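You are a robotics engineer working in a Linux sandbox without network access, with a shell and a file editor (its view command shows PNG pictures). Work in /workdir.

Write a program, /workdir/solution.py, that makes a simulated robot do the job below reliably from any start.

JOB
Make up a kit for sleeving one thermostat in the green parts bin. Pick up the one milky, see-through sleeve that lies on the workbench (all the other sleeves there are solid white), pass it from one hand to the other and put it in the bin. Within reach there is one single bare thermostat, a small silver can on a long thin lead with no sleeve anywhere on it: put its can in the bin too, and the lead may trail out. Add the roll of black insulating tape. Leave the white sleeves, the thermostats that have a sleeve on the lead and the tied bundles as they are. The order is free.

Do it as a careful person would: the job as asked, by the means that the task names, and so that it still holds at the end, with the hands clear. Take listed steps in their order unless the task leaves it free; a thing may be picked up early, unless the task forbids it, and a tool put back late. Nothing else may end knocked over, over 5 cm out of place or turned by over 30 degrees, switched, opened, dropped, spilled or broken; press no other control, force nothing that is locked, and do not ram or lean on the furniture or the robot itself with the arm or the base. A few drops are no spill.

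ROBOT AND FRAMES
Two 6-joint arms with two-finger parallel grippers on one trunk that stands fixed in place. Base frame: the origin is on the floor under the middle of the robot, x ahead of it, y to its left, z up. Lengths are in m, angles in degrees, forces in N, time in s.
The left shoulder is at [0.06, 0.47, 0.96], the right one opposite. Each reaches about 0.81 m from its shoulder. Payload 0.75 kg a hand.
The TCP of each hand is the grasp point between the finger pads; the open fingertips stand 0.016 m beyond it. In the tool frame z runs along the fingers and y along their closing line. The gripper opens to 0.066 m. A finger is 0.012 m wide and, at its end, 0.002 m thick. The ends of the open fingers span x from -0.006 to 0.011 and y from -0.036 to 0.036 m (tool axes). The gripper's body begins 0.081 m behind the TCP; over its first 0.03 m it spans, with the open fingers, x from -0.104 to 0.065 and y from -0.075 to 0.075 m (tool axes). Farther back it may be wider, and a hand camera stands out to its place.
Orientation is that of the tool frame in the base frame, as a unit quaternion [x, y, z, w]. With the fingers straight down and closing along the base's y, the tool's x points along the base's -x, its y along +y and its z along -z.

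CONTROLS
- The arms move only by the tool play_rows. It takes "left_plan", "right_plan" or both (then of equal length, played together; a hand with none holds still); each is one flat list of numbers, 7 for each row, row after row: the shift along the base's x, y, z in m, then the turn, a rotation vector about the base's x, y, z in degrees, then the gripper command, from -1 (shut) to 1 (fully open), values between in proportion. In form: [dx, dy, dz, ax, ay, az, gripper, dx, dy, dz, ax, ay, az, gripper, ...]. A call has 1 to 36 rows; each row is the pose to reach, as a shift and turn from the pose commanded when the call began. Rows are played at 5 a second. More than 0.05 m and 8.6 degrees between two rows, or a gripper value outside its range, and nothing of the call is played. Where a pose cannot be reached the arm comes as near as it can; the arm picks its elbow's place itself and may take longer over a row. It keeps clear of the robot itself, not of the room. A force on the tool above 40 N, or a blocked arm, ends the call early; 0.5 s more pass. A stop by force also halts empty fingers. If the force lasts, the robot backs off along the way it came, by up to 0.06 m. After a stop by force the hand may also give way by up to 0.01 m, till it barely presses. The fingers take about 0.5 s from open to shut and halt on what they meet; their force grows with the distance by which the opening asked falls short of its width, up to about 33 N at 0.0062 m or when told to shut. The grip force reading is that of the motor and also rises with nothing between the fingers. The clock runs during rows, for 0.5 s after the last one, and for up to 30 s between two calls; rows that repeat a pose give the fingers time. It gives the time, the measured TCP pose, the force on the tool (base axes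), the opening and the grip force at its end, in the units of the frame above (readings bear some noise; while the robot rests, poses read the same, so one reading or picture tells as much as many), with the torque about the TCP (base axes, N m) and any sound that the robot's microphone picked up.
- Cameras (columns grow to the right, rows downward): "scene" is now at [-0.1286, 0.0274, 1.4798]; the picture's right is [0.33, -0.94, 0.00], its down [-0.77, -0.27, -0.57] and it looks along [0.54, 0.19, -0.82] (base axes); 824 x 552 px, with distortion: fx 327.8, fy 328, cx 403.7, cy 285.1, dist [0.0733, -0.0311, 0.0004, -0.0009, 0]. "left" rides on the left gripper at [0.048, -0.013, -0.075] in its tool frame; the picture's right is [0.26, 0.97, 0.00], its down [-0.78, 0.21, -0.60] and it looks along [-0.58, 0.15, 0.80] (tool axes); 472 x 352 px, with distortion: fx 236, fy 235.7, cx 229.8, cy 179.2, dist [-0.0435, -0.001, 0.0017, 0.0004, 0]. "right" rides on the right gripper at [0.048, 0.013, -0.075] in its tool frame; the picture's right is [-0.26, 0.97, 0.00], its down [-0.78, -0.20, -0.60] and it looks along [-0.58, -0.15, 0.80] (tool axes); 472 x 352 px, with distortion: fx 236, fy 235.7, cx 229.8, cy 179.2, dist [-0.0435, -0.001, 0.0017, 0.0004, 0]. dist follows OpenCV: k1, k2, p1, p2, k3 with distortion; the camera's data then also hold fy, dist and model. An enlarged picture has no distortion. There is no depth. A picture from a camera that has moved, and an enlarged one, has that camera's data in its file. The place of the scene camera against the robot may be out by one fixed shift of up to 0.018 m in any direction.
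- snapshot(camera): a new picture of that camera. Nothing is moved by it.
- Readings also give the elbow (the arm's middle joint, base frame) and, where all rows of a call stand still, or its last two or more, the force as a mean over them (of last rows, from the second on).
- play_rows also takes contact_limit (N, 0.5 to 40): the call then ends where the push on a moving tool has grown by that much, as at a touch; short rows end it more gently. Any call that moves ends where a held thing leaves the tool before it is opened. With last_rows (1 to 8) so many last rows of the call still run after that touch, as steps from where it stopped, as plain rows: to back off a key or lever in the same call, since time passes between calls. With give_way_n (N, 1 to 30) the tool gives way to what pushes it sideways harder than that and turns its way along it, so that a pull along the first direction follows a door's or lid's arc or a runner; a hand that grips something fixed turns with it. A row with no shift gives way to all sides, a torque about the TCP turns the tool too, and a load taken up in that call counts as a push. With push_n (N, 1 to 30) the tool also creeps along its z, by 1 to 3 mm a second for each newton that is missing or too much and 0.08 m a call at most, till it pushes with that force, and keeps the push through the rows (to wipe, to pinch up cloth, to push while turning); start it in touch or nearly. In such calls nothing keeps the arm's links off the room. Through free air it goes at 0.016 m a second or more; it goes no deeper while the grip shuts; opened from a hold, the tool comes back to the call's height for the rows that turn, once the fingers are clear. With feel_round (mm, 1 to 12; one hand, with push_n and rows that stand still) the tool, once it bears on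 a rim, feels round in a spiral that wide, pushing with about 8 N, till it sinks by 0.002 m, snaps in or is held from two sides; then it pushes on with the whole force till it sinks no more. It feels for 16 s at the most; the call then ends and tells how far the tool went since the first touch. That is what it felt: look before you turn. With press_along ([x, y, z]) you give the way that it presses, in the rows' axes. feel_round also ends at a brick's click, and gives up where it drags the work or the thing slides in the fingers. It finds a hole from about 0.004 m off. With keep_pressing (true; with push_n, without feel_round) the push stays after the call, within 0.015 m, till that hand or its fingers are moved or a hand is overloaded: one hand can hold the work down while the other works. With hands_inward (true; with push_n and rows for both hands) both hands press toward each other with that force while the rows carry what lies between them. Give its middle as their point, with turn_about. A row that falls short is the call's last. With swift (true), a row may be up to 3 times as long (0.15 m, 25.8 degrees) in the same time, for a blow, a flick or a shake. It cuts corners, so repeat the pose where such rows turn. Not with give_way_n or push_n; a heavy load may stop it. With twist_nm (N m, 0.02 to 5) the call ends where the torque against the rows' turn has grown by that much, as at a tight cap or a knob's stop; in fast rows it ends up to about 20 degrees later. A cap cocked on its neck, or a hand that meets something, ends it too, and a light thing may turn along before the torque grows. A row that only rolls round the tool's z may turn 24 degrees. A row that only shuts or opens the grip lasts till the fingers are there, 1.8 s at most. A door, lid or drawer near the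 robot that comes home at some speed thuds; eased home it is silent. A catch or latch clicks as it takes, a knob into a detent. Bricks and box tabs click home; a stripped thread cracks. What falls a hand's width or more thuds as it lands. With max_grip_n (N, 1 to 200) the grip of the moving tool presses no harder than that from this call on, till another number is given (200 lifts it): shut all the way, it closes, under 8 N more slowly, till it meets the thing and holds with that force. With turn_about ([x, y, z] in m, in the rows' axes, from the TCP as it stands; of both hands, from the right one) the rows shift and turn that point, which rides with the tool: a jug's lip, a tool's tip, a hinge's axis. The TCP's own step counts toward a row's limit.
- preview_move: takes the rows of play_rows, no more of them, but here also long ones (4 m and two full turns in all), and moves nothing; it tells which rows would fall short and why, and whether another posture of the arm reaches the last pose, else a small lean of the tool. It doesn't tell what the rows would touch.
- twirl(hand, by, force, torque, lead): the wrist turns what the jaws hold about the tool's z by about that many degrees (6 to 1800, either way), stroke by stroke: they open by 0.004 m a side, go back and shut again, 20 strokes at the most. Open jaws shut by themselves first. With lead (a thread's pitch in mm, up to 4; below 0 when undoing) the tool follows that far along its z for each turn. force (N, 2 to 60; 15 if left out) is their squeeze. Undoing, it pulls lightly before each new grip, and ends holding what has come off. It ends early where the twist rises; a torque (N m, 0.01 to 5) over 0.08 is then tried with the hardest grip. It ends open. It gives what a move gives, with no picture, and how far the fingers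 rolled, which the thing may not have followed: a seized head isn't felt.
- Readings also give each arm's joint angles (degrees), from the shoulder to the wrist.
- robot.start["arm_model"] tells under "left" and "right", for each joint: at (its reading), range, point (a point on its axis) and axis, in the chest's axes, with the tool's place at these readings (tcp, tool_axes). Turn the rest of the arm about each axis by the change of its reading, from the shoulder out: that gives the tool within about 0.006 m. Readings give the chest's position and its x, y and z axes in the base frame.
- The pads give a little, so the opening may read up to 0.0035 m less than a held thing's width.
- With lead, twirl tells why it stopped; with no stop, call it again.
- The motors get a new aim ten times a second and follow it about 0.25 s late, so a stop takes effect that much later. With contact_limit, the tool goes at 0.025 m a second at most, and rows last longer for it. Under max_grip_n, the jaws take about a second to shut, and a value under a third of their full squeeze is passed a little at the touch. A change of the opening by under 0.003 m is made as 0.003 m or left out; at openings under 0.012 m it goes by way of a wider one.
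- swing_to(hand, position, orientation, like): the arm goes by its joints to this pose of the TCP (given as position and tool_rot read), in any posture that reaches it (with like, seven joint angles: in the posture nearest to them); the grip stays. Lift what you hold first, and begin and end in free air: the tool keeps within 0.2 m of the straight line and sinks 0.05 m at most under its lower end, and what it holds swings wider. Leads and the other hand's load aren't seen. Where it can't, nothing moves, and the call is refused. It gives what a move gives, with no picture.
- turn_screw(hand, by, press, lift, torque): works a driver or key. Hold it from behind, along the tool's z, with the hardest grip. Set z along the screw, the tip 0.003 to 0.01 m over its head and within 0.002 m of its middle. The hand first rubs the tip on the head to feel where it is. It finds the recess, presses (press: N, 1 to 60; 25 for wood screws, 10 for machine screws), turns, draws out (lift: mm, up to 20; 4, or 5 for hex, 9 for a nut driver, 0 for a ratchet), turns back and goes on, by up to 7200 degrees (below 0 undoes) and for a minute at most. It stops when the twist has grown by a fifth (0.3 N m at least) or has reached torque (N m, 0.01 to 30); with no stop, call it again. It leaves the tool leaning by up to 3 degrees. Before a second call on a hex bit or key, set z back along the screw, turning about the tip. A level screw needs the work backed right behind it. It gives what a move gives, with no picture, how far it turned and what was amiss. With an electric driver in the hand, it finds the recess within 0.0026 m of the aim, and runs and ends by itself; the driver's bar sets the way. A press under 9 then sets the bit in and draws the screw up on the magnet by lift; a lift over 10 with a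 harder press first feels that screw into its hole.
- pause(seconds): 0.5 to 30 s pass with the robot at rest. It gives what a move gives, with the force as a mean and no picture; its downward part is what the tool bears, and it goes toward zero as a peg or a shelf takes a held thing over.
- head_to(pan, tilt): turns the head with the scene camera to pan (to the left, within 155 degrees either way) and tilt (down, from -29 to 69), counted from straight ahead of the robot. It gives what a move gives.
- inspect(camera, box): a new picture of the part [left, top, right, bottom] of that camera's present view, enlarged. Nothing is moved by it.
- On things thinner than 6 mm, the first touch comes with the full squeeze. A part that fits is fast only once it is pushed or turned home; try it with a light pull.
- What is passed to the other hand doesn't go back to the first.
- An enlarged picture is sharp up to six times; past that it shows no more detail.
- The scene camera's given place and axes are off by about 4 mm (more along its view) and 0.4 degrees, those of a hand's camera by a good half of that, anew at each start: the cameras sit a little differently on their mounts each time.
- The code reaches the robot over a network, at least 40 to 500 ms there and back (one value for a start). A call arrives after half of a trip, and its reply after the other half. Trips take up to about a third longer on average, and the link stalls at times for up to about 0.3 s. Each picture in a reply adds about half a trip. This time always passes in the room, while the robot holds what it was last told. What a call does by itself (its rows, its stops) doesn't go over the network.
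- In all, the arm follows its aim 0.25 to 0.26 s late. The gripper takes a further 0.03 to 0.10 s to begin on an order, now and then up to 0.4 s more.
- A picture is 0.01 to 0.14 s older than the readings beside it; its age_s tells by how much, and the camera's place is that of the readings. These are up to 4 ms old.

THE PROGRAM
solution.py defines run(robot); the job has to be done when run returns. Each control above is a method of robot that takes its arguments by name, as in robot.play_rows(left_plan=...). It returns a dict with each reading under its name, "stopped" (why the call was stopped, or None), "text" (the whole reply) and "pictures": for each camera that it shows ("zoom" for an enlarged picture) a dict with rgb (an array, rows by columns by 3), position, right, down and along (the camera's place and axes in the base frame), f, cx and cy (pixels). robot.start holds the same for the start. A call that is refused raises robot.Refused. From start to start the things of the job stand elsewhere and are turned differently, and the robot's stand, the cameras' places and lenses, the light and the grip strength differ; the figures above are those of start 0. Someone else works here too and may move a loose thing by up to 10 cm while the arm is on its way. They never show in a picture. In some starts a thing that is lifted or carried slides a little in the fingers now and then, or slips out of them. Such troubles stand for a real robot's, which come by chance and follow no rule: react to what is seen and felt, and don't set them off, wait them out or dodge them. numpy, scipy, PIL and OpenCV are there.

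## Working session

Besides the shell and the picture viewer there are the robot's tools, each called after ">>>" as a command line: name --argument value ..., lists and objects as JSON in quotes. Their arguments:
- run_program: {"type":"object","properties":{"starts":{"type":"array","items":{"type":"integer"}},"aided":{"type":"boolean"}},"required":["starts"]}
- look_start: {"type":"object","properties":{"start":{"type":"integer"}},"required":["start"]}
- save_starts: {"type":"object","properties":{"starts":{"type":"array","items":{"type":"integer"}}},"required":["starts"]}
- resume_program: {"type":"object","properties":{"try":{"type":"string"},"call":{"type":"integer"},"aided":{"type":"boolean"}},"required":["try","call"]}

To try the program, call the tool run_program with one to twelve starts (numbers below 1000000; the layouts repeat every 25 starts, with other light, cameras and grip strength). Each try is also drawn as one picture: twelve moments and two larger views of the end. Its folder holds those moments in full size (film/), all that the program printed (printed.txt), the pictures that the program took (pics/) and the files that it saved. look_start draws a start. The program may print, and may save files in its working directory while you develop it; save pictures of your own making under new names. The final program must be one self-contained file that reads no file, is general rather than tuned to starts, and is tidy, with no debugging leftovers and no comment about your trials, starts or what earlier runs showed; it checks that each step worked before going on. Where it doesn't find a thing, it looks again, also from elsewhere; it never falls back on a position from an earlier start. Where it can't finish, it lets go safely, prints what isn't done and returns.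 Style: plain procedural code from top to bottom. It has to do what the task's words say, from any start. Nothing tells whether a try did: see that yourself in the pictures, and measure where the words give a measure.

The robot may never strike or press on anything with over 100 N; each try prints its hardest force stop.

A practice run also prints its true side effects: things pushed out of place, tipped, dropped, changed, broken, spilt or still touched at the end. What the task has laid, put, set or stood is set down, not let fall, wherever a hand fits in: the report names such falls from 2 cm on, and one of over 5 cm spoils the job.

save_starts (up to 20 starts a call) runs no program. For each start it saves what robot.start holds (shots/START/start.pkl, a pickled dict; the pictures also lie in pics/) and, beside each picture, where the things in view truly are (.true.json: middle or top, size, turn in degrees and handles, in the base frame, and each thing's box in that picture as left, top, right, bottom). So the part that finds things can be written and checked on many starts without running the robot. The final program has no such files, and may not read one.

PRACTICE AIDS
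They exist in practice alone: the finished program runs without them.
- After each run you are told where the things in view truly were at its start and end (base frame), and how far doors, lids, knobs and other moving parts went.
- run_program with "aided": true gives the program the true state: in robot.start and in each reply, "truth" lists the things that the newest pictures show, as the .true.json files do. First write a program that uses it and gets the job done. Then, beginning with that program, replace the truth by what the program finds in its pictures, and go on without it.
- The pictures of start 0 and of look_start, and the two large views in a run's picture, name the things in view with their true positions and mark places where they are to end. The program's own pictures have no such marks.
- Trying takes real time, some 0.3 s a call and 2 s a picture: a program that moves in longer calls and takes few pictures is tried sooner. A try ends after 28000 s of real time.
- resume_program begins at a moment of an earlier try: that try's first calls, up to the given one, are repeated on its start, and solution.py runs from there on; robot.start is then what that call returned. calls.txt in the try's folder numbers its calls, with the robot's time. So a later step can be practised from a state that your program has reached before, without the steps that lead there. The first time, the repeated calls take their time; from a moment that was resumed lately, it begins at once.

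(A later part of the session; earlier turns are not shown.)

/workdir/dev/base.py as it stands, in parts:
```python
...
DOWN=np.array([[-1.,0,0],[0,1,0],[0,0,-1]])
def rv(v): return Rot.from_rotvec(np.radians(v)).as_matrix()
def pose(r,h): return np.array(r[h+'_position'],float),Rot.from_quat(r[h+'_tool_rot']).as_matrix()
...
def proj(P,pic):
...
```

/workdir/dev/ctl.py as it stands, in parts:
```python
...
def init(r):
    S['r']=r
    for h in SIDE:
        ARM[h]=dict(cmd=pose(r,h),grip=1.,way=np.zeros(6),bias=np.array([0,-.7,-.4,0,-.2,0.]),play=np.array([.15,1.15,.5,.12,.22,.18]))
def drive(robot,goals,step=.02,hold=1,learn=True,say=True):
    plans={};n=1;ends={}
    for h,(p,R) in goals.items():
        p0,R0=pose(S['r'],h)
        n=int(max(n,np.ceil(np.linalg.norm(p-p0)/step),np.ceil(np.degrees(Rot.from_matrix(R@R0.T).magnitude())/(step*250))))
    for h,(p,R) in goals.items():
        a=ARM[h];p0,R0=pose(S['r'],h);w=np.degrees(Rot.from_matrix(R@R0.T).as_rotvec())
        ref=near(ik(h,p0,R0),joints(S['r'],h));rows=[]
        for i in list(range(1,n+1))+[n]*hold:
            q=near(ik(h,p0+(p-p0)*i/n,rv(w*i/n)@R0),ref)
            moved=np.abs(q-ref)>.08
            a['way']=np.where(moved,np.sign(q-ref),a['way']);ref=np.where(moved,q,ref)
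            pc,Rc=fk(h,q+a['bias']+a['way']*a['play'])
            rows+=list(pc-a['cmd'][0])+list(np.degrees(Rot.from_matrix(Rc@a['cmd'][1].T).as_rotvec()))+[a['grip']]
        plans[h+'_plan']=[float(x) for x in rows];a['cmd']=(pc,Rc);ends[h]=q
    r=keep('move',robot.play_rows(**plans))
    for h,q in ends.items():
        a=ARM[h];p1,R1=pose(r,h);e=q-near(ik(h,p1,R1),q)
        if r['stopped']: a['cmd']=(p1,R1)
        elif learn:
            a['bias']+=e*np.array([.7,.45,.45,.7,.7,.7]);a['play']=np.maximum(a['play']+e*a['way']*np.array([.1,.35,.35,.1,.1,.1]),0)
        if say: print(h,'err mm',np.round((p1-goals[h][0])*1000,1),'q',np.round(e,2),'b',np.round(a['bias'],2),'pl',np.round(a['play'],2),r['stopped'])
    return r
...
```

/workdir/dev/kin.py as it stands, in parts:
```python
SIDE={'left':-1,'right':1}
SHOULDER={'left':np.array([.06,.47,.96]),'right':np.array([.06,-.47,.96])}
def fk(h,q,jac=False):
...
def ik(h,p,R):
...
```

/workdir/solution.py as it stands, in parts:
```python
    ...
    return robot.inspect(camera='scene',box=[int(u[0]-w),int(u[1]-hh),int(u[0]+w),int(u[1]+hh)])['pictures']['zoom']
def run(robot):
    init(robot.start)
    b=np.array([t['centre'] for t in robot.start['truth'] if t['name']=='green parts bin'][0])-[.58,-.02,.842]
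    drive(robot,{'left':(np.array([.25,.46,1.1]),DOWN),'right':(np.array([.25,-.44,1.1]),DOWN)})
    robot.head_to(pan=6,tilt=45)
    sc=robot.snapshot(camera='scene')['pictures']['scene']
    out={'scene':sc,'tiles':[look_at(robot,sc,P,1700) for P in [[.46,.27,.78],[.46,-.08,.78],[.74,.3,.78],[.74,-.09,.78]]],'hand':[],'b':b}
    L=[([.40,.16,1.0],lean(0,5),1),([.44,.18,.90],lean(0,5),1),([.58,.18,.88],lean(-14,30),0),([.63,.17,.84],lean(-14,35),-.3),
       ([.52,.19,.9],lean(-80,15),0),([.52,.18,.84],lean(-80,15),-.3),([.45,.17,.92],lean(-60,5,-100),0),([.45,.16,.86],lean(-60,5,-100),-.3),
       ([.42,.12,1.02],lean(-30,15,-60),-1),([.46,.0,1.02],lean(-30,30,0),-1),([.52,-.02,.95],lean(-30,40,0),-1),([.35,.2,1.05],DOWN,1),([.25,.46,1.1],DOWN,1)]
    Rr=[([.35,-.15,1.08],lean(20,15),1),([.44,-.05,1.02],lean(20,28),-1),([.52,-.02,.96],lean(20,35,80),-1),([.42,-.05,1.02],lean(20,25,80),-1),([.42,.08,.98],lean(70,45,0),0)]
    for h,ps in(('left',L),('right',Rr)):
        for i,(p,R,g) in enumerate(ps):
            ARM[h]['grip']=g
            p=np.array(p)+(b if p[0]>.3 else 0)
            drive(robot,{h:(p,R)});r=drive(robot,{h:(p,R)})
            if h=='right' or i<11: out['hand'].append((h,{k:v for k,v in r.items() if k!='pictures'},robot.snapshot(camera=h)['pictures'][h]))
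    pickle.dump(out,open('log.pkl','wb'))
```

>>> run_program --starts '[0]' --aided true

```text
start 0: the program ran to its end; ended at 89 s after 59 calls; force stops 0; side effects: none; picture: runs/006_start0/film.png
truly, at the start (base frame, m): milky sleeve middle [0.524, 0.14, 0.782], turned -90.0 degrees; green parts bin middle [0.58, -0.02, 0.842], turned -90.0 degrees; thermostat middle [0.617, 0.164, 0.789], turned -104.0 degrees; insulating tape middle [0.456, 0.133, 0.789], turned -114.0 degrees; half-sleeved thermostat middle [0.402, 0.071, 0.789], turned 4.0 degrees; sleeved thermostat middle [0.438, 0.227, 0.789], turned -102.0 degrees; lead wire middle [0.39, 0.303, 0.782]; half-fitted sleeve middle [0.382, 0.313, 0.782], turned 84.0 degrees; sleeved thermostat middle [0.472, 0.243, 0.789], turned -82.0 degrees; sleeved thermostat middle [0.463, 0.286, 0.789], turned -76.0 degrees; fitted sleeve middle [0.491, 0.225, 0.785], turned 5.0 degrees; sleeved thermostat middle [0.489, 0.272, 0.789], turned -130.0 degrees; sleeved thermostat middle [0.451, 0.33, 0.789], turned -90.0 degrees; fitted sleeve middle [0.526, 0.253, 0.785], turned 12.0 degrees; fitted sleeve middle [0.537, 0.248, 0.788], turned -20.0 degrees; fitted sleeve middle [0.517, 0.29, 0.785], turned 0.0 degrees
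truly, at the end (base frame, m): milky sleeve middle [0.524, 0.14, 0.782], turned -90.0 degrees; green parts bin middle [0.58, -0.02, 0.842], turned -90.0 degrees; thermostat middle [0.617, 0.164, 0.789], turned -104.0 degrees; insulating tape middle [0.456, 0.133, 0.789], turned -114.0 degrees; half-sleeved thermostat middle [0.402, 0.071, 0.789], turned 4.0 degrees; sleeved thermostat middle [0.438, 0.227, 0.789], turned -102.0 degrees; fitted sleeve middle [0.491, 0.225, 0.785], turned 5.0 degrees; sleeved thermostat middle [0.472, 0.243, 0.789], turned -82.0 degrees; sleeved thermostat middle [0.489, 0.272, 0.789], turned -130.0 degrees; fitted sleeve middle [0.537, 0.248, 0.788], turned -20.0 degrees; sleeved thermostat middle [0.463, 0.286, 0.789], turned -76.0 degrees; fitted sleeve middle [0.526, 0.253, 0.785], turned 12.0 degrees; lead wire middle [0.39, 0.303, 0.782]; fitted sleeve middle [0.517, 0.29, 0.785], turned 0.0 degrees; half-fitted sleeve middle [0.382, 0.313, 0.782], turned 84.0 degrees; sleeved thermostat middle [0.451, 0.33, 0.789], turned -90.0 degrees
.22 -0.72 -0.06  0.33  0.58] b [ 0.14 -0.56 -1.04 -0.38  0.6   0.42] pl [0.14 1.03 0.18 0.2  0.2  0.07] None
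left err mm [-0.4  1.7 -2.8] q [ 0.17 -0.15  0.08 -0.65 -0.58  0.56] b [ 0.26 -0.63 -1.01 -0.84  0.19  0.82] pl [0.12 0.98 0.15 0.26 0.26 0.12] None
left err mm [ 0.4 -0.2 -0.9] q [-0.03 -0.06 -0.14  0.32  0.29 -0.26] b [ 0.24 -0.66 -1.07 -0.61  0.4   0.64] pl [0.12 1.   0.1  0.23 0.23 0.1 ] None
left err mm [ 2.  -1.1  9.4] q [-0.06  0.44  1.21  0.28 -0.34 -0.4 ] b [ 0.19 -0.46 -0.53 -0.41  0.16  0.35] pl [0.13 0.84 0.52 0.26 0.2  0.06] None
left err mm [ 0.  -0.3  3. ] q [-0.02  0.29  0.19 -0.02  0.01 -0.37] b [ 0.18 -0.33 -0.45 -0.42  0.16  0.1 ] pl [0.13 0.95 0.59 0.26 0.2  0.09] None
left err mm [-2.   0.4  6.9] q [ 0.66  0.74  0.86 -0.54 -0.66  0.32] b [ 0.64  0.01 -0.06 -0.8  -0.3   0.32] pl [0.06 0.69 0.89 0.2  0.13 0.06] None
left err mm [-0.6  0.7  1. ] q [-0.03 -0.07  0.24  0.22 -0.41  0.36] b [ 0.62 -0.02  0.05 -0.65 -0.59  0.57] pl [0.06 0.66 0.98 0.18 0.17 0.1 ] None
right err mm [-1.1  4.5  4.7] q [-0.54  0.15  0.54  0.14  0.39 -0.41] b [ 0.46 -0.2   0.59 -0.58 -0.71  0.41] pl [0.   0.86 0.89 0.2  0.07 0.04] None
right err mm [-2.6  0.4 -5.7] q [-0.13  0.1  -1.13 -0.38  0.67  0.22] b [ 0.37 -0.15  0.08 -0.84 -0.24  0.57] pl [0.01 0.89 0.5  0.17 0.14 0.02] None
right err mm [-1.1 -2.6 -1.8] q [ 0.08  0.58 -1.26  0.06  0.62  0.18] b [ 0.42  0.11 -0.49 -0.8   0.2   0.7 ] pl [0.02 1.1  0.94 0.16 0.08 0.04] None
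right err mm [0.6 0.6 0. ] q [ 0.02  0.13 -0.32  0.05  0.64  0.22] b [ 0.44  0.16 -0.63 -0.77  0.65  0.85] pl [0.02 1.14 1.05 0.15 0.14 0.06] None
right err mm [-2.2  2.7 -2.9] q [-0.83 -0.59  0.34  2.04 -0.49 -1.73] b [-0.14 -0.1  -0.48  0.66  0.3  -0.36] pl [0.11 0.94 0.93 0.   0.19 0.  ] None
right err mm [ -2.   -3.8 -13.1] q [-0.06 -0.6  -0.92  0.52 -0.38 -0.46] b [-0.19 -0.37 -0.89  1.03  0.04 -0.68] pl [0.11 1.15 0.61 0.05 0.23 0.05] None
right err mm [0.1 0.6 0. ] q [ 0.03 -0.27  0.51 -0.2  -0.42  0.36] b [-0.17 -0.49 -0.67  0.88 -0.25 -0.43] pl [0.11 1.24 0.79 0.03 0.18 0.08] None
right err mm [-1.   0.1 -0.8] q [-0.06 -0.22  0.32 -0.14 -0.56  0.15] b [-0.21 -0.59 -0.52  0.79 -0.64 -0.32] pl [0.11 1.32 0.9  0.05 0.24 0.1 ] None
right err mm [ 2.9 -0.3  2.7] q [ 0.79 -0.13  0.29 -3.09 -0.18  2.43] b [ 0.34 -0.65 -0.39 -1.38 -0.77  1.37] pl [0.03 1.27 0.8  0.   0.22 0.  ] None
right err mm [ 0.9 -1.  -1.2] q [ 0.28 -0.07 -0.12 -0.86 -0.08  0.47] b [ 0.53 -0.68 -0.44 -1.97 -0.82  1.7 ] pl [0.06 1.3  0.76 0.09 0.23 0.05] None
```

```bash
cd /workdir; cat > dev/id2.py <<'EOF'
exec(open('dev/base.py').read());exec(open('dev/kin.py').read())
np.set_printoptions(precision=2,suppress=True,linewidth=200)
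for run in ['005_start0','005_start1']:
  D=pickle.load(open(f'runs/{run}/log.pkl','rb'))
  for h in SIDE:
    E=D[0][0][h][1].T@DOWN
    QC=np.array([ik(h,c[h][0],c[h][1]@E) for c,r in D]);Q=np.array([ik(h,*pose(r,h)) for c,r in D])
    err=(QC-Q)[1:];dq=np.diff(Q,axis=0)
    P=np.array([pose(r,h)[0] for c,r in D])[1:];reach=np.hypot(*(P-SHOULDER[h])[:,:2].T)
    print(run,h,np.degrees(Rot.from_matrix(E).as_rotvec()))
    for j in range(6):
        ok=np.abs(dq[:,j])>.4;w=np.sign(dq[:,j]);v=np.clip(dq[:,j],-8,8)/8
        A=np.c_[np.ones(len(w)),w,v,(reach-.6)*5,w*(reach-.6)*5][ok];c=np.linalg.lstsq(A,err[ok,j],rcond=None)[0]
        print('  j',j,ok.sum(),c,(A@c-err[ok,j]).std().round(2))
EOF
python3 dev/id2.py; head -c 2500 runs/006_start0/printed.txt
```

```text
005_start0 left [ 0.57 -0.34 -0.11]
  j 0 25 [ 0.21  0.16 -0.12 -0.06 -0.04] 0.07
  j 1 19 [-1.17  1.07  0.34 -0.73  0.36] 0.15
  j 2 39 [ 0.14  0.37  0.25  0.06 -0.  ] 0.37
  j 3 38 [-0.43  0.13  0.1  -0.15  0.04] 0.14
  j 4 41 [-0.85  0.16  0.13 -0.1   0.01] 0.3
  j 5 35 [ 0.36  0.19 -0.01  0.06  0.05] 0.17
005_start0 right [-0.46 -0.46  0.11]
  j 0 26 [ 0.35  0.08  0.06 -0.03 -0.1 ] 0.08
  j 1 18 [-1.16  1.17  0.02 -0.95  0.06] 0.23
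  j 2 34 [ 0.51  0.31  0.04  0.23 -0.16] 0.4
  j 3 38 [-0.88  0.05  0.13 -0.37 -0.11] 0.17
  j 4 33 [-1.29  0.21  0.1  -0.14 -0.06] 0.32
  j 5 35 [ 0.76  0.14  0.01  0.25 -0.05] 0.2
005_start1 left [ 0.46 -0.23 -0.11]
  j 0 23 [ 0.16  0.18  0.01  0.02 -0.04] 0.11
  j 1 20 [-1.12  1.19  0.03 -0.6   0.2 ] 0.12
  j 2 39 [-0.2   0.56 -0.18 -0.26  0.09] 0.29
  j 3 32 [-0.41  0.12  0.12 -0.16  0.02] 0.17
  j 4 39 [-0.46  0.27 -0.04  0.25 -0.01] 0.25
  j 5 33 [ 0.41  0.13  0.07  0.27 -0.06] 0.2
005_start1 right [-0.69 -0.46  0.  ]
  j 0 24 [ 0.29  0.2  -0.18  0.01 -0.02] 0.08
  j 1 20 [-0.9   1.11  0.18 -0.78  0.07] 0.18
  j 2 39 [ 0.28  0.42  0.14 -0.07 -0.01] 0.32
  j 3 36 [-0.78  0.13  0.26 -0.36  0.07] 0.2
  j 4 39 [-1.17  0.1   0.33  0.04 -0.  ] 0.27
  j 5 36 [ 0.62  0.23 -0.05  0.28  0.02] 0.21
left err mm [-2.3  1.2  9.8] q [ 1.37  1.22  1.11 -1.   -0.58  1.29] b [ 0.96 -0.15  0.1  -0.7  -0.61  0.9 ] pl [0.01 0.72 0.89 0.02 0.16 0.05] None
right err mm [-2.1 -1.  11.8] q [ 1.2   0.97  1.66 -0.97 -1.11  1.  ] b [ 0.84 -0.26  0.35 -0.68 -0.98  0.7 ] pl [0.03 0.81 1.08 0.22 0.11 0.08] None
left err mm [-2.3 -5.2  1. ] q [-0.76  0.21 -0.17  0.24  0.76 -0.58] b [ 0.43 -0.05  0.02 -0.54 -0.08  0.49] pl [0.   0.8  0.95 0.   0.24 0.  ] None
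left err mm [-2.4 -3.4  0.3] q [-0.72  0.07 -0.08  0.48  0.25 -0.56] b [-0.07 -0.02 -0.01 -0.2   0.1   0.11] pl [0.07 0.82 0.98 0.05 0.26 0.06] None
left err mm [-4.8  5.5 -7.3] q [ 0.18  0.29 -1.95 -0.03  0.87  0.01] b [ 0.05  0.11 -0.89 -0.22  0.71  0.11] pl [0.05 0.93 0.3  0.04 0.18 0.05] None
left err mm [-1.7  2.1 -4.2] q [ 0.13 -0.25 -0.4  -0.16 -0.05  0.29] b [ 0.15 -0.   -1.07 -0.33  0.67  0.31] pl [0.07 0.84 0.44 0.03 0.17 0.03] None
left err mm [-4.3  0.4 -2.7] q [-0.12  0.3  -0.9  -0.32  0.1   0.03] b [ 0.06  0.13 -1.48 -0.55  0.74  0.34] pl [0.08 0.94 0.76 0.06 0.16 0.02] None
left err mm [ 1.1  0.2 -0.8] q [ 0.15 -0.28  0.43 -0.46 -0.24  0.62] b [ 0.17  0.01 -1.29 -0.87  0.57  0.77] pl [0.06 0.84 0.61 0.11 0.14 0.  ] None
left err mm [-0.6  0.9 -1.8] q [ 0.08 -0.03 -0.24 -0.19  0.13  0.49] b [ 0.23 -0.01 -1.4  -1.    0.66  1.12] pl [0.05 0.83 0.69 0.13 0.12 0.05] None
left err mm [ 0.   0.9 -1.1] q [ 0.04 -0.07 -0.06  0.18 -0.02 -0.01] b [ 0.25 -0.04 -1.42 -0.88  0.65  1.11] pl [0.06 0.81 0.71 0.11 0.12 0.05] None
left err mm [ 1.9  0.4 -2.8] q [ 0.32 -1.44  2.04 -0.36 -2.04 -0.4 ] b [ 0.48 -0.69 -0.5  -1.13 -0.77  0.83] pl [0.09 1.31 0.   0.07 0.   0.09] None
left err mm [ 3.2 -1.5  3.3] q [ 0.03 -0.47  1.46  0.04 -0.86 -0.17] b [ 0.5  -0.9   0.15 -1.11 -1.38  0.71] pl [0.09 1.48 0.51 0.07 0.09 0.11] None
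left err mm [-2.1  1.8 -6.3] q [ 0.08 -0.4  -0.51 -0.08  0.26  0.42] b [ 0.55 -1.08 -0.07 -1.16 -1.19  1.  ] pl [0.1  1.34 0.33 0.06 0.06 0.06] None
left err mm [-0.7 -0.4  2.6] q [-0.06  0.45 -0.32 -0.05  0.13 -0.27] b [ 0.51 -0.88 -0.22 -1.19 -1.1   0.82] pl [0.09 1.18 0.45 0.05 0.07 0.04] None
left err mm [ 1.9 -0.5  1.8] q [-0.6   0.63 -0.75  1.81  1.48 -1.08] b [ 0.09 -0.59 -0.56  0.07 -0.07  0.06] pl [0.03 0.96 0.71 0.   0.22 0.  ] None
left err mm [-0.2 -2.   2.9] q [-0.47  0.5  -0.28  0.7   0.62 -0.71] b [-0.24 -0.37 -0.68  0.56  0.36 -0.44] pl [0.08 1.13 0.81 0.07 0.28 0.07] None
left err mm [-1.8  3.2 -2.8] q [ 0.14  0.24 -1.    0.06  0.54 -0.03] b [-0.14 -0.26 -1.13  0.6   0.74 -0.46] pl [0.
```

```bash
cd /workdir; python3 - <<'EOF'
s=open('dev/ctl.py').read()
s=s.replace("hold=1,learn","hold=3,learn")
s=s.replace("bias=np.array([0,-.7,-.4,0,-.2,0.]),play=np.array([.15,1.15,.5,.12,.22,.18])","bias=np.array([0,-.7,-.4,0,-.2,0.]),play=np.array([.15,1.1,.42,.12,.2,.17])")
s=s.replace("a['bias']+=e*np.array([.7,.45,.45,.7,.7,.7]);a['play']=np.maximum(a['play']+e*a['way']*np.array([.1,.35,.35,.1,.1,.1]),0)","""TR.append((h,q,q+a['bias']+a['way']*a['play'],q-e,a['way'].copy(),n))
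            a['bias']+=e*.6""")
s=s.replace("ARM={}","ARM={};TR=[]")
s=s.replace(",'b',np.round(a['bias'],2),'pl',np.round(a['play'],2),r['stopped'])",",r['stopped'])")
open('dev/ctl.py','w').write(s)
t=open('solution.py').read()
t=t[t.index('def run(robot)'):].replace("pickle.dump(out","out['tr']=TR;pickle.dump(out").replace("drive(robot,{h:(p,R)});r=drive(robot,{h:(p,R)})","drive(robot,{h:(p,R)},say=False);r=drive(robot,{h:(p,R)},say=False)")
open('solution.py','w').write(open('dev/base.py').read()+open('dev/kin.py').read()+s+t)
EOF
```

```text
(no output)
```

>>> run_program --starts '[3,4,10,11,14,15]' --aided true

```text
start 3: the program ran to its end; ended at 98 s after 59 calls; force stops 0; side effects: none; picture: runs/007_start3/film.png
truly, at the start (base frame, m): milky sleeve middle [0.574, 0.14, 0.782], turned -90.0 degrees; green parts bin middle [0.63, -0.02, 0.842], turned -90.0 degrees; thermostat middle [0.667, 0.164, 0.789], turned -104.0 degrees; insulating tape middle [0.516, 0.137, 0.789], turned -163.0 degrees; lead wire middle [0.44, 0.303, 0.782]; half-fitted sleeve middle [0.432, 0.313, 0.782], turned 84.0 degrees; sleeved thermostat middle [0.488, 0.227, 0.789], turned -102.0 degrees; sleeved thermostat middle [0.513, 0.286, 0.789], turned -76.0 degrees; sleeved thermostat middle [0.522, 0.243, 0.789], turned -82.0 degrees; sleeved thermostat middle [0.501, 0.329, 0.789], turned -90.0 degrees; half-sleeved thermostat middle [0.452, 0.071, 0.789], turned 4.0 degrees; sleeved thermostat middle [0.539, 0.272, 0.789], turned -130.0 degrees; fitted sleeve middle [0.541, 0.225, 0.785], turned 5.0 degrees; fitted sleeve middle [0.554, 0.322, 0.785], turned -13.0 degrees; fitted sleeve middle [0.567, 0.29, 0.785], turned 0.0 degrees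; fitted sleeve middle [0.576, 0.253, 0.785], turned 12.0 degrees
truly, at the end (base frame, m): milky sleeve middle [0.574, 0.14, 0.782], turned -90.0 degrees; green parts bin middle [0.63, -0.02, 0.842], turned -90.0 degrees; thermostat middle [0.667, 0.164, 0.789], turned -104.0 degrees; insulating tape middle [0.516, 0.137, 0.789], turned -163.0 degrees; half-sleeved thermostat middle [0.452, 0.071, 0.789], turned 4.0 degrees; sleeved thermostat middle [0.488, 0.227, 0.789], turned -102.0 degrees; fitted sleeve middle [0.541, 0.225, 0.785], turned 5.0 degrees; sleeved thermostat middle [0.522, 0.243, 0.789], turned -82.0 degrees; sleeved thermostat middle [0.539, 0.272, 0.789], turned -130.0 degrees; fitted sleeve middle [0.587, 0.248, 0.788], turned -20.0 degrees; fitted sleeve middle [0.576, 0.253, 0.785], turned 12.0 degrees; sleeved thermostat middle [0.513, 0.286, 0.789], turned -76.0 degrees; lead wire middle [0.44, 0.303, 0.782]; fitted sleeve middle [0.567, 0.29, 0.785], turned 0.0 degrees; half-fitted sleeve middle [0.432, 0.313, 0.782], turned 84.0 degrees; sleeved thermostat middle [0.501, 0.329, 0.789], turned -90.0 degrees
left err mm [-2.6  1.8 10.4] q [ 1.3   1.25  1.21 -0.76 -0.72  1.04] None
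right err mm [-2.1 -3.6 12. ] q [ 2.09  1.18  1.56 -1.08 -0.99  2.1 ] None

start 4: the program ran to its end; ended at 98 s after 59 calls; force stops 0; side effects: none; picture: runs/007_start4/film.png
truly, at the start (base frame, m): milky sleeve middle [0.524, 0.14, 0.782], turned -90.0 degrees; green parts bin middle [0.58, -0.02, 0.842], turned -90.0 degrees; thermostat middle [0.617, 0.164, 0.789], turned -104.0 degrees; insulating tape middle [0.458, 0.139, 0.789], turned -5.0 degrees; half-sleeved thermostat middle [0.402, 0.071, 0.789], turned 4.0 degrees; sleeved thermostat middle [0.438, 0.227, 0.789], turned -102.0 degrees; lead wire middle [0.39, 0.303, 0.782]; half-fitted sleeve middle [0.382, 0.313, 0.782], turned 84.0 degrees; sleeved thermostat middle [0.472, 0.243, 0.789], turned -82.0 degrees; sleeved thermostat middle [0.463, 0.286, 0.789], turned -76.0 degrees; fitted sleeve middle [0.491, 0.225, 0.785], turned 5.0 degrees; sleeved thermostat middle [0.489, 0.272, 0.789], turned -130.0 degrees; sleeved thermostat middle [0.451, 0.33, 0.789], turned -90.0 degrees; wide sleeve bundle middle [0.429, -0.328, 0.809], turned -90.0 degrees; fitted sleeve middle [0.526, 0.253, 0.785], turned 12.0 degrees; fitted sleeve middle [0.537, 0.248, 0.788], turned -19.0 degrees
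truly, at the end (base frame, m): milky sleeve middle [0.524, 0.14, 0.782], turned -90.0 degrees; green parts bin middle [0.58, -0.02, 0.842], turned -90.0 degrees; thermostat middle [0.617, 0.164, 0.789], turned -104.0 degrees; insulating tape middle [0.458, 0.139, 0.789], turned -5.0 degrees; half-sleeved thermostat middle [0.402, 0.071, 0.789], turned 4.0 degrees; sleeved thermostat middle [0.438, 0.227, 0.789], turned -102.0 degrees; fitted sleeve middle [0.491, 0.225, 0.785], turned 5.0 degrees; sleeved thermostat middle [0.472, 0.243, 0.789], turned -82.0 degrees; fitted sleeve middle [0.537, 0.248, 0.788], turned -19.0 degrees; sleeved thermostat middle [0.489, 0.272, 0.789], turned -130.0 degrees; fitted sleeve middle [0.526, 0.253, 0.785], turned 12.0 degrees; sleeved thermostat middle [0.463, 0.286, 0.789], turned -76.0 degrees; lead wire middle [0.39, 0.303, 0.782]; fitted sleeve middle [0.517, 0.29, 0.785], turned 0.0 degrees; half-fitted sleeve middle [0.382, 0.313, 0.782], turned 84.0 degrees; sleeved thermostat middle [0.451, 0.33, 0.789], turned -90.0 degrees
left err mm [-1.3  2.9  9.5] q [ 1.53  1.2   1.07 -0.65 -0.3   1.4 ] None
right err mm [-2.9 -2.1 12.6] q [ 1.36  1.17  1.69 -0.84 -1.25  1.3 ] None

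start 10: the program ran to its end; ended at 106 s after 59 calls; force stops 0; side effects: none; picture: runs/007_start10/film.png
truly, at the start (base frame, m): milky sleeve middle [0.514, 0.189, 0.782], turned -82.0 degrees; green parts bin middle [0.58, 0.03, 0.842], turned -90.0 degrees; thermostat middle [0.617, 0.214, 0.789], turned -104.0 degrees; insulating tape middle [0.446, 0.199, 0.789], turned -77.0 degrees; lead wire middle [0.39, 0.353, 0.782]; sleeved thermostat middle [0.438, 0.277, 0.789], turned -102.0 degrees; half-fitted sleeve middle [0.382, 0.363, 0.782], turned 84.0 degrees; sleeved thermostat middle [0.463, 0.336, 0.789], turned -76.0 degrees; sleeved thermostat middle [0.472, 0.293, 0.789], turned -82.0 degrees; sleeved thermostat middle [0.451, 0.38, 0.789], turned -90.0 degrees; sleeved thermostat middle [0.489, 0.322, 0.789], turned -130.0 degrees; fitted sleeve middle [0.491, 0.275, 0.785], turned 5.0 degrees; fitted sleeve middle [0.504, 0.372, 0.785], turned -13.0 degrees; half-sleeved thermostat middle [0.402, 0.121, 0.789], turned 4.0 degrees; fitted sleeve middle [0.517, 0.34, 0.785], turned 0.0 degrees; fitted sleeve middle [0.526, 0.303, 0.785], turned 12.0 degrees
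truly, at the end (base frame, m): milky sleeve middle [0.514, 0.189, 0.782], turned -82.0 degrees; green parts bin middle [0.58, 0.03, 0.842], turned -90.0 degrees; thermostat middle [0.617, 0.214, 0.789], turned -104.0 degrees; insulating tape middle [0.446, 0.199, 0.789], turned -77.0 degrees; half-sleeved thermostat middle [0.402, 0.121, 0.789], turned 4.0 degrees; sleeved thermostat middle [0.438, 0.277, 0.789], turned -102.0 degrees; fitted sleeve middle [0.491, 0.275, 0.785], turned 5.0 degrees; sleeved thermostat middle [0.472, 0.293, 0.789], turned -82.0 degrees; sleeved thermostat middle [0.489, 0.322, 0.789], turned -130.0 degrees; fitted sleeve middle [0.537, 0.298, 0.788], turned -20.0 degrees; fitted sleeve middle [0.526, 0.303, 0.785], turned 12.0 degrees; sleeved thermostat middle [0.463, 0.336, 0.789], turned -76.0 degrees; lead wire middle [0.39, 0.353, 0.782]; fitted sleeve middle [0.517, 0.34, 0.785], turned 0.0 degrees; half-fitted sleeve middle [0.382, 0.363, 0.782], turned 84.0 degrees; sleeved thermostat middle [0.451, 0.38, 0.789], turned -90.0 degrees
left err mm [-2.5 -0.3  8.3] q [ 0.52  1.3   0.77 -0.62 -0.33  0.17] None
right err mm [-1.7 -3.  11.7] q [ 1.78  1.17  1.5  -0.94 -0.82  1.47] None

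start 11: the program ran to its end; ended at 108 s after 59 calls; force stops 0; side effects: none; picture: runs/007_start11/film.png
truly, at the start (base frame, m): milky sleeve middle [0.524, 0.04, 0.782], turned -90.0 degrees; green parts bin middle [0.58, -0.12, 0.842], turned -90.0 degrees; thermostat middle [0.617, 0.064, 0.789], turned -104.0 degrees; insulating tape middle [0.466, 0.048, 0.789], turned -96.0 degrees; lead wire middle [0.39, 0.203, 0.782]; half-fitted sleeve middle [0.382, 0.213, 0.782], turned 84.0 degrees; half-sleeved thermostat middle [0.402, -0.029, 0.789], turned 4.0 degrees; sleeved thermostat middle [0.438, 0.127, 0.789], turned -102.0 degrees; sleeved thermostat middle [0.472, 0.143, 0.789], turned -82.0 degrees; sleeved thermostat middle [0.463, 0.186, 0.789], turned -76.0 degrees; sleeved thermostat middle [0.451, 0.23, 0.789], turned -90.0 degrees; fitted sleeve middle [0.491, 0.125, 0.785], turned 5.0 degrees; sleeved thermostat middle [0.489, 0.172, 0.789], turned -130.0 degrees; fitted sleeve middle [0.526, 0.153, 0.785], turned 12.0 degrees; wide sleeve bundle middle [0.428, -0.428, 0.809], turned -90.0 degrees; fitted sleeve middle [0.517, 0.19, 0.785], turned 0.0 degrees
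truly, at the end (base frame, m): milky sleeve middle [0.524, 0.04, 0.782], turned -90.0 degrees; green parts bin middle [0.58, -0.12, 0.842], turned -90.0 degrees; thermostat middle [0.617, 0.064, 0.789], turned -104.0 degrees; insulating tape middle [0.466, 0.048, 0.789], turned -96.0 degrees; half-sleeved thermostat middle [0.402, -0.029, 0.789], turned 4.0 degrees; sleeved thermostat middle [0.438, 0.127, 0.789], turned -102.0 degrees; fitted sleeve middle [0.491, 0.125, 0.785], turned 5.0 degrees; sleeved thermostat middle [0.472, 0.143, 0.789], turned -82.0 degrees; fitted sleeve middle [0.537, 0.148, 0.788], turned -20.0 degrees; sleeved thermostat middle [0.489, 0.172, 0.789], turned -130.0 degrees; fitted sleeve middle [0.526, 0.153, 0.785], turned 12.0 degrees; sleeved thermostat middle [0.463, 0.186, 0.789], turned -76.0 degrees; lead wire middle [0.39, 0.203, 0.782]; fitted sleeve middle [0.517, 0.19, 0.785], turned 0.0 degrees; half-fitted sleeve middle [0.382, 0.213, 0.782], turned 84.0 degrees; sleeved thermostat middle [0.451, 0.23, 0.789], turned -90.0 degrees
left err mm [-2.8  2.4 12.6] q [ 1.63  0.98  1.82 -0.9  -1.4   1.44] None
right err mm [-1.4 -1.4 10.1] q [ 1.19  1.06  1.27 -0.82 -0.59  0.91] None

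start 14: the program ran to its end; ended at 97 s after 59 calls; force stops 0; side effects: none; picture: runs/007_start14/film.png
truly, at the start (base frame, m): milky sleeve middle [0.524, 0.09, 0.782], turned -90.0 degrees; green parts bin middle [0.58, -0.07, 0.842], turned -90.0 degrees; thermostat middle [0.617, 0.114, 0.789], turned -104.0 degrees; insulating tape middle [0.467, 0.084, 0.789], turned -108.0 degrees; half-sleeved thermostat middle [0.402, 0.021, 0.789], turned 4.0 degrees; sleeved thermostat middle [0.438, 0.177, 0.789], turned -102.0 degrees; lead wire middle [0.39, 0.253, 0.782]; half-fitted sleeve middle [0.382, 0.263, 0.782], turned 84.0 degrees; sleeved thermostat middle [0.472, 0.193, 0.789], turned -82.0 degrees; sleeved thermostat middle [0.463, 0.236, 0.789], turned -76.0 degrees; fitted sleeve middle [0.491, 0.175, 0.785], turned 5.0 degrees; sleeved thermostat middle [0.451, 0.28, 0.789], turned -90.0 degrees; sleeved thermostat middle [0.489, 0.222, 0.789], turned -130.0 degrees; wide sleeve bundle middle [0.429, -0.378, 0.809], turned -90.0 degrees; fitted sleeve middle [0.526, 0.203, 0.785], turned 12.0 degrees; fitted sleeve middle [0.537, 0.198, 0.788], turned -19.0 degrees
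truly, at the end (base frame, m): milky sleeve middle [0.524, 0.09, 0.782], turned -90.0 degrees; green parts bin middle [0.58, -0.07, 0.842], turned -90.0 degrees; thermostat middle [0.617, 0.114, 0.789], turned -104.0 degrees; insulating tape middle [0.467, 0.084, 0.789], turned -108.0 degrees; half-sleeved thermostat middle [0.402, 0.021, 0.789], turned 4.0 degrees; sleeved thermostat middle [0.438, 0.177, 0.789], turned -102.0 degrees; fitted sleeve middle [0.491, 0.175, 0.785], turned 5.0 degrees; sleeved thermostat middle [0.472, 0.193, 0.789], turned -82.0 degrees; fitted sleeve middle [0.537, 0.198, 0.788], turned -19.0 degrees; sleeved thermostat middle [0.489, 0.222, 0.789], turned -130.0 degrees; fitted sleeve middle [0.526, 0.203, 0.785], turned 12.0 degrees; sleeved thermostat middle [0.463, 0.236, 0.789], turned -76.0 degrees; fitted sleeve middle [0.517, 0.24, 0.785], turned 0.0 degrees; lead wire middle [0.39, 0.253, 0.782]; half-fitted sleeve middle [0.382, 0.263, 0.782], turned 84.0 degrees; sleeved thermostat middle [0.451, 0.28, 0.789], turned -90.0 degrees
left err mm [-2.7  4.  10.9] q [ 2.01  1.04  1.45 -0.79 -1.1   1.73] None
right err mm [-1.7 -4.6 13.2] q [ 2.3   1.    1.91 -0.98 -1.29  1.87] None

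start 15: the program ran to its end; ended at 114 s after 59 calls; force stops 0; side effects: none; picture: runs/007_start15/film.png
truly, at the start (base frame, m): milky sleeve middle [0.524, 0.14, 0.782], turned -90.0 degrees; green parts bin middle [0.58, -0.02, 0.842], turned -90.0 degrees; thermostat middle [0.617, 0.164, 0.789], turned -104.0 degrees; insulating tape middle [0.447, 0.123, 0.789], turned 95.0 degrees; sleeved thermostat middle [0.438, 0.227, 0.789], turned -102.0 degrees; half-sleeved thermostat middle [0.402, 0.071, 0.789], turned 4.0 degrees; lead wire middle [0.39, 0.303, 0.782]; half-fitted sleeve middle [0.382, 0.313, 0.782], turned 84.0 degrees; sleeved thermostat middle [0.472, 0.243, 0.789], turned -82.0 degrees; sleeved thermostat middle [0.463, 0.286, 0.789], turned -76.0 degrees; fitted sleeve middle [0.491, 0.225, 0.785], turned 5.0 degrees; sleeved thermostat middle [0.489, 0.272, 0.789], turned -130.0 degrees; sleeved thermostat middle [0.451, 0.33, 0.789], turned -90.0 degrees; fitted sleeve middle [0.526, 0.253, 0.785], turned 12.0 degrees; fitted sleeve middle [0.537, 0.248, 0.788], turned -19.0 degrees; fitted sleeve middle [0.517, 0.29, 0.785], turned 0.0 degrees
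truly, at the end (base frame, m): milky sleeve middle [0.524, 0.14, 0.782], turned -90.0 degrees; green parts bin middle [0.58, -0.02, 0.842], turned -90.0 degrees; thermostat middle [0.617, 0.164, 0.789], turned -104.0 degrees; insulating tape middle [0.447, 0.123, 0.789], turned 95.0 degrees; half-sleeved thermostat middle [0.402, 0.071, 0.789], turned 4.0 degrees; sleeved thermostat middle [0.438, 0.227, 0.789], turned -102.0 degrees; fitted sleeve middle [0.491, 0.225, 0.785], turned 5.0 degrees; sleeved thermostat middle [0.472, 0.243, 0.789], turned -82.0 degrees; sleeved thermostat middle [0.489, 0.272, 0.789], turned -130.0 degrees; fitted sleeve middle [0.537, 0.248, 0.788], turned -19.0 degrees; fitted sleeve middle [0.526, 0.253, 0.785], turned 12.0 degrees; sleeved thermostat middle [0.463, 0.286, 0.789], turned -76.0 degrees; lead wire middle [0.39, 0.303, 0.782]; fitted sleeve middle [0.517, 0.29, 0.785], turned 0.0 degrees; half-fitted sleeve middle [0.382, 0.313, 0.782], turned 84.0 degrees; sleeved thermostat middle [0.451, 0.33, 0.789], turned -90.0 degrees
left err mm [-2.1  1.5 10.9] q [ 1.21  1.21  1.33 -0.76 -0.69  1.18] None
right err mm [-4.2 -1.4 13.5] q [ 1.27  1.67  1.54 -1.   -1.11  0.83] None
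```

```bash
cd /workdir; cat > dev/id3.py <<'EOF'
exec(open('dev/base.py').read());exec(open('dev/kin.py').read())
import glob
np.set_printoptions(precision=2,suppress=True,linewidth=200)
D=pickle.load(open('runs/007_start4/log.pkl','rb'))
for h,q,qc,qm,way,n in D['tr']:
    if h=='left': print(n,np.round(q),'way',way.astype(int),'cmd-meas',qc-qm,'mm',np.round((fk(h,qm)[0]-fk(h,q)[0])*1000))
EOF
python3 dev/id3.py
```

```text
20 [  3. -31. 111.   0. 100.   3.] way [-1 -1  1 -1 -1 -1] cmd-meas [ 1.38 -0.6   1.09 -0.77 -0.7   1.23] mm [-1.  3. 10.]
18 [44. 18. 78. -4. 81. 44.] way [ 1  1 -1 -1  1  1] cmd-meas [ 0.35  1.4  -1.56 -0.51  0.67  0.35] mm [-6. -2. -5.]
1 [44. 18. 78. -4. 81. 44.] way [-1  1 -1 -1  1 -1] cmd-meas [-0.18  1.05 -1.33  0.05  0.56 -0.11] mm [-2. -2. -3.]
6 [39. 26. 85. -3. 65. 40.] way [-1  1  1  1 -1 -1] cmd-meas [-0.13  1.19 -1.03  0.23  0.49  0.14] mm [-2.  1. -3.]
1 [39. 26. 85. -3. 65. 40.] way [-1  1 -1  1  1  1] cmd-meas [-0.13  1.08 -1.7   0.03  0.93  0.42] mm [-0. -1. -1.]
8 [ 32.  36.  77. -14.  39.  27.] way [-1  1 -1 -1 -1 -1] cmd-meas [-0.04  0.9  -1.69 -0.68  0.53  0.59] mm [-1. -0. -3.]
1 [ 32.  36.  77. -14.  39.  27.] way [-1 -1 -1 -1  1  1] cmd-meas [ 0.08 -1.46 -1.67 -0.98  0.95  1.07] mm [-0.  1. -3.]
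4 [ 31.  46.  67. -17.  34.  28.] way [-1  1 -1 -1 -1  1] cmd-meas [-0.05  1.09 -2.32 -0.24  0.85  0.51] mm [-1.  1. -1.]
1 [ 31.  46.  67. -17.  34.  28.] way [-1  1 -1  1  1 -1] cmd-meas [ 0.16  1.19 -2.49 -1.1   1.37  1.04] mm [-1.  1. -1.]
14 [ 27.  34.  72.  13.  66. -58.] way [ 1 -1 -1  1  1 -1] cmd-meas [ 0.58 -2.25 -0.46 -0.98 -0.82  0.34] mm [ 1.  0. -1.]
1 [ 27.  34.  72.  13.  66. -58.] way [ 1 -1  1 -1 -1 -1] cmd-meas [ 0.57 -2.51  0.55 -1.05 -1.68  0.73] mm [-1.  1. -2.]
3 [ 28.  39.  75.  14.  58. -59.] way [ 1  1  1  1 -1 -1] cmd-meas [ 0.66  0.45 -0.2  -0.87 -1.26  0.76] mm [-1.  2.  2.]
1 [ 28.  39.  75.  14.  58. -59.] way [ 1  1 -1  1 -1  1] cmd-meas [ 0.59  0.32 -0.51 -0.84 -1.17  0.92] mm [ 2. -1.  3.]
25 [37. 27. 79.  2. 69. 76.] way [ 1 -1 -1 -1  1  1] cmd-meas [-0.08 -1.46 -1.2   0.66  0.35 -0.18] mm [ 1. -1.  1.]
1 [37. 27. 79.  2. 69. 76.] way [-1  1 -1  1  1 -1] cmd-meas [-0.44  1.13 -1.51  0.95  0.59 -0.53] mm [-0. -0.  2.]
4 [38. 32. 83.  2. 61. 77.] way [ 1  1  1  1 -1  1] cmd-meas [-0.2   1.13 -1.1   1.01 -0.01 -0.88] mm [-3.  1. -1.]
1 [38. 32. 83.  2. 61. 77.] way [-1  1 -1  1 -1 -1] cmd-meas [-0.27  1.17 -1.73  0.64  0.44 -0.53] mm [ 2. -0.  1.]
9 [46. 19. 74. -4. 73. 77.] way [ 1 -1 -1 -1  1 -1] cmd-meas [ 0.02 -1.57 -0.94  0.41  0.33 -0.25] mm [ 2. -1.  0.]
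1 [46. 19. 74. -4. 73. 77.] way [ 1 -1  1 -1 -1  1] cmd-meas [-0.15 -1.5  -0.48  0.82  0.1  -0.47] mm [-0. -0. -1.]
13 [ 53.  36.  49. -12.  68.  25.] way [ 1  1 -1 -1 -1 -1] cmd-meas [ 0.24  0.92 -1.89 -0.46  0.58 -0.01] mm [-0.  0. -2.]
1 [ 53.  36.  49. -12.  68.  25.] way [ 1  1 -1 -1  1  1] cmd-meas [ 0.27  0.96 -1.89 -0.6   1.    0.64] mm [-0.  0. -0.]
5 [ 51.  44.  52. -18.  47.  28.] way [-1  1 -1 -1 -1  1] cmd-meas [ 0.13  1.07 -2.4  -1.1   0.79  1.07] mm [-0.  2. -3.]
1 [ 51.  44.  52. -18.  47.  28.] way [ 1  1 -1 -1  1  1] cmd-meas [ 0.44  1.18 -2.74 -0.85  1.49  0.77] mm [ 0.  1. -1.]
15 [43.  7. 83.  0. 90. 43.] way [-1 -1  1  1  1  1] cmd-meas [-0.18 -1.15 -0.2   0.12  0.34  0.16] mm [ 2. -1.  7.]
1 [43.  7. 83.  0. 90. 43.] way [-1 -1  1  1 -1 -1] cmd-meas [-0.13 -1.01 -0.25  0.15  0.02 -0.44] mm [1. 0. 4.]
15 [  3. -31. 111.  -0. 100.   3.] way [-1 -1  1  1  1 -1] cmd-meas [ 0.75 -0.55  0.92 -0.76 -0.4   0.46] mm [-1.  0.  9.]
1 [  3. -31. 111.  -0. 100.   3.] way [ 1  1  1 -1 -1  1] cmd-meas [ 0.94  0.82  0.68 -0.71 -0.56  0.86] mm [ 2.  1. -0.]
```

```bash
cd /workdir; cat > dev/id4.py <<'EOF'
exec(open('dev/base.py').read());exec(open('dev/kin.py').read());exec(open('dev/ctl.py').read())
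import glob
from scipy.optimize import least_squares
np.set_printoptions(precision=2,suppress=True,linewidth=200)
for f in sorted(glob.glob('runs/007*/log.pkl')):
  D=pickle.load(open(f,'rb'))
  for hh in SIDE:
    T=[t for t in D['tr'] if t[0]==hh and t[5]>1]
    def res(x):
        out=[]
        for h,q,qc,qm,way,n in T:
            p,R=fk(h,qc);pm,Rm=fk(h,qm);reach=np.hypot(*(pm-.2*Rm[:,2]-SHOULDER[h])[:2])/.55
            play=np.array([.15,x[6]*(.4+.6*reach),x[7],.12,.2,.17]);sag=np.array([0,x[8]*reach,x[9],0,x[10]*np.hypot(*Rm[:2,2]),0])
            p2,R2=fk(h,qm+way*play+sag)
            out+=list((p-p2)*1000+x[:3])+list(2*np.degrees(Rot.from_matrix(R@rv(x[3:6])@R2.T).as_rotvec()))
        return np.r_[out,(x[6:]-[1.1,.4,-.5,-.2,-.2])*2]
    r=least_squares(res,np.zeros(11))
    print(f[5:16],hh,len(T),r.x,r.fun[:-5].reshape(-1,6).std(0))
EOF
python3 dev/id4.py
```

```text
007_start10 left 14 [-1.04  0.79  5.15  0.53 -0.75 -0.01  1.11  0.38 -1.61 -0.26 -0.17] [0.72 0.85 0.89 0.3  0.39 0.3 ]
007_start10 right 6 [-1.56 -2.03  9.46 -1.08 -0.53  0.12  1.34  0.43 -1.67 -0.33  0.  ] [0.5  0.89 0.43 0.31 0.48 0.25]
007_start11 left 18 [-0.49  0.55 10.16  1.19 -0.79 -0.07  1.    0.51 -1.9  -0.53 -0.07] [0.76 0.97 6.46 0.86 0.78 0.22]
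007_start11 right 6 [-1.27 -1.08  7.04 -0.86 -0.67 -0.04  1.27  0.42 -1.69 -0.36 -0.24] [0.62 0.69 0.76 0.18 0.21 0.2 ]
007_start14 left 16 [-1.48  1.9   8.4   0.93 -0.53  0.08  1.14  0.45 -1.7  -0.28  0.09] [1.15 0.89 0.86 0.3  0.31 0.29]
007_start14 right 6 [-2.09 -2.85  8.49 -0.98 -0.56  0.15  1.25  0.33 -1.87 -0.01 -0.09] [0.83 0.96 1.37 0.42 0.24 0.28]
007_start15 left 14 [-1.3   0.9   6.63  0.76 -0.64  0.    1.09  0.53 -1.68 -0.13 -0.21] [0.73 0.58 0.64 0.14 0.33 0.31]
007_start15 right 6 [-1.33 -2.14 11.03 -1.32 -0.73  0.15  1.09  0.38 -1.66 -0.46 -0.17] [0.98 0.62 0.54 0.34 0.43 0.24]
007_start3/ left 14 [-1.49  0.87  6.47  0.71 -0.69 -0.03  1.23  0.45 -1.72 -0.2  -0.17] [0.54 0.67 0.67 0.24 0.34 0.4 ]
007_start3/ right 6 [-1.78 -2.89  9.81 -0.99 -0.58 -0.    1.17  0.24 -1.79 -0.08 -0.38] [0.18 0.62 0.58 0.21 0.27 0.26]
007_start4/ left 14 [-1.52  1.5   7.58  0.72 -0.83  0.03  1.28  0.3  -1.79 -0.3  -0.22] [0.49 0.8  0.43 0.34 0.42 0.31]
007_start4/ right 6 [-1.48 -1.9   9.91 -1.16 -0.66  0.05  1.2   0.33 -1.64 -0.33 -0.1 ] [0.85 0.4  0.71 0.41 0.12 0.3 ]
```

```bash
cd /workdir; cat > dev/o2.py <<'EOF'
exec(open('dev/base.py').read());exec(open('dev/kin.py').read())
import glob
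def ortho(pics,s=0.001,z=0.781):
    x,y=np.meshgrid(np.arange(0.98,0.3,-s),np.arange(0.52,-0.32,-s),indexing='ij')
    out=np.zeros(x.shape+(3,),'u1');best=np.zeros(x.shape)
    for pic in pics:
        u=proj(np.c_[x.ravel(),y.ravel(),np.full(x.size,z)],pic).reshape(*x.shape,2).astype('f4');H,W=pic['rgb'].shape[:2]
        d=np.minimum(np.minimum(u[...,0],W-1-u[...,0]),np.minimum(u[...,1],H-1-u[...,1]))
        o=cv2.remap(pic['rgb'][...,::-1],u[...,0],u[...,1],cv2.INTER_LINEAR);m=d>best;out[m]=o[m];best[m]=d[m]
    return out
ims=[]
for f in ['runs/007_start3','runs/007_start11','runs/007_start15','runs/007_start10']:
    D=pickle.load(open(f+'/log.pkl','rb'));ims.append(ortho(D['tiles']));print([(t['f'],t['rgb'].shape) for t in D['tiles']])
cv2.imwrite('view/a.png',np.vstack([np.hstack(ims[:2]),np.hstack(ims[2:])]))
D=pickle.load(open('runs/007_start15/log.pkl','rb'))
ims=[cv2.resize(p['rgb'][...,::-1],None,fx=.8,fy=.8,interpolation=cv2.INTER_AREA) for h,r,p in D['hand']]
cv2.imwrite('view/b.png',np.vstack([np.hstack(ims[i*4:i*4+4]) for i in range(4)]))
EOF
python3 dev/o2.py
```

```text
[(1699.6, (549, 824, 3)), (1703.9, (549, 824, 3)), (1700.7, (549, 824, 3)), (1699.6, (549, 824, 3))]
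[(1697.0, (549, 824, 3)), (1715.4, (549, 824, 3)), (1698.2, (549, 824, 3)), (1697.0, (549, 824, 3))]
[(1698.9, (549, 824, 3)), (1702.6, (549, 824, 3)), (1698.9, (549, 824, 3)), (1697.7, (549, 824, 3))]
[(1700.9, (549, 824, 3)), (1704.9, (549, 824, 3)), (1700.9, (549, 824, 3)), (1699.9, (549, 824, 3))]
```

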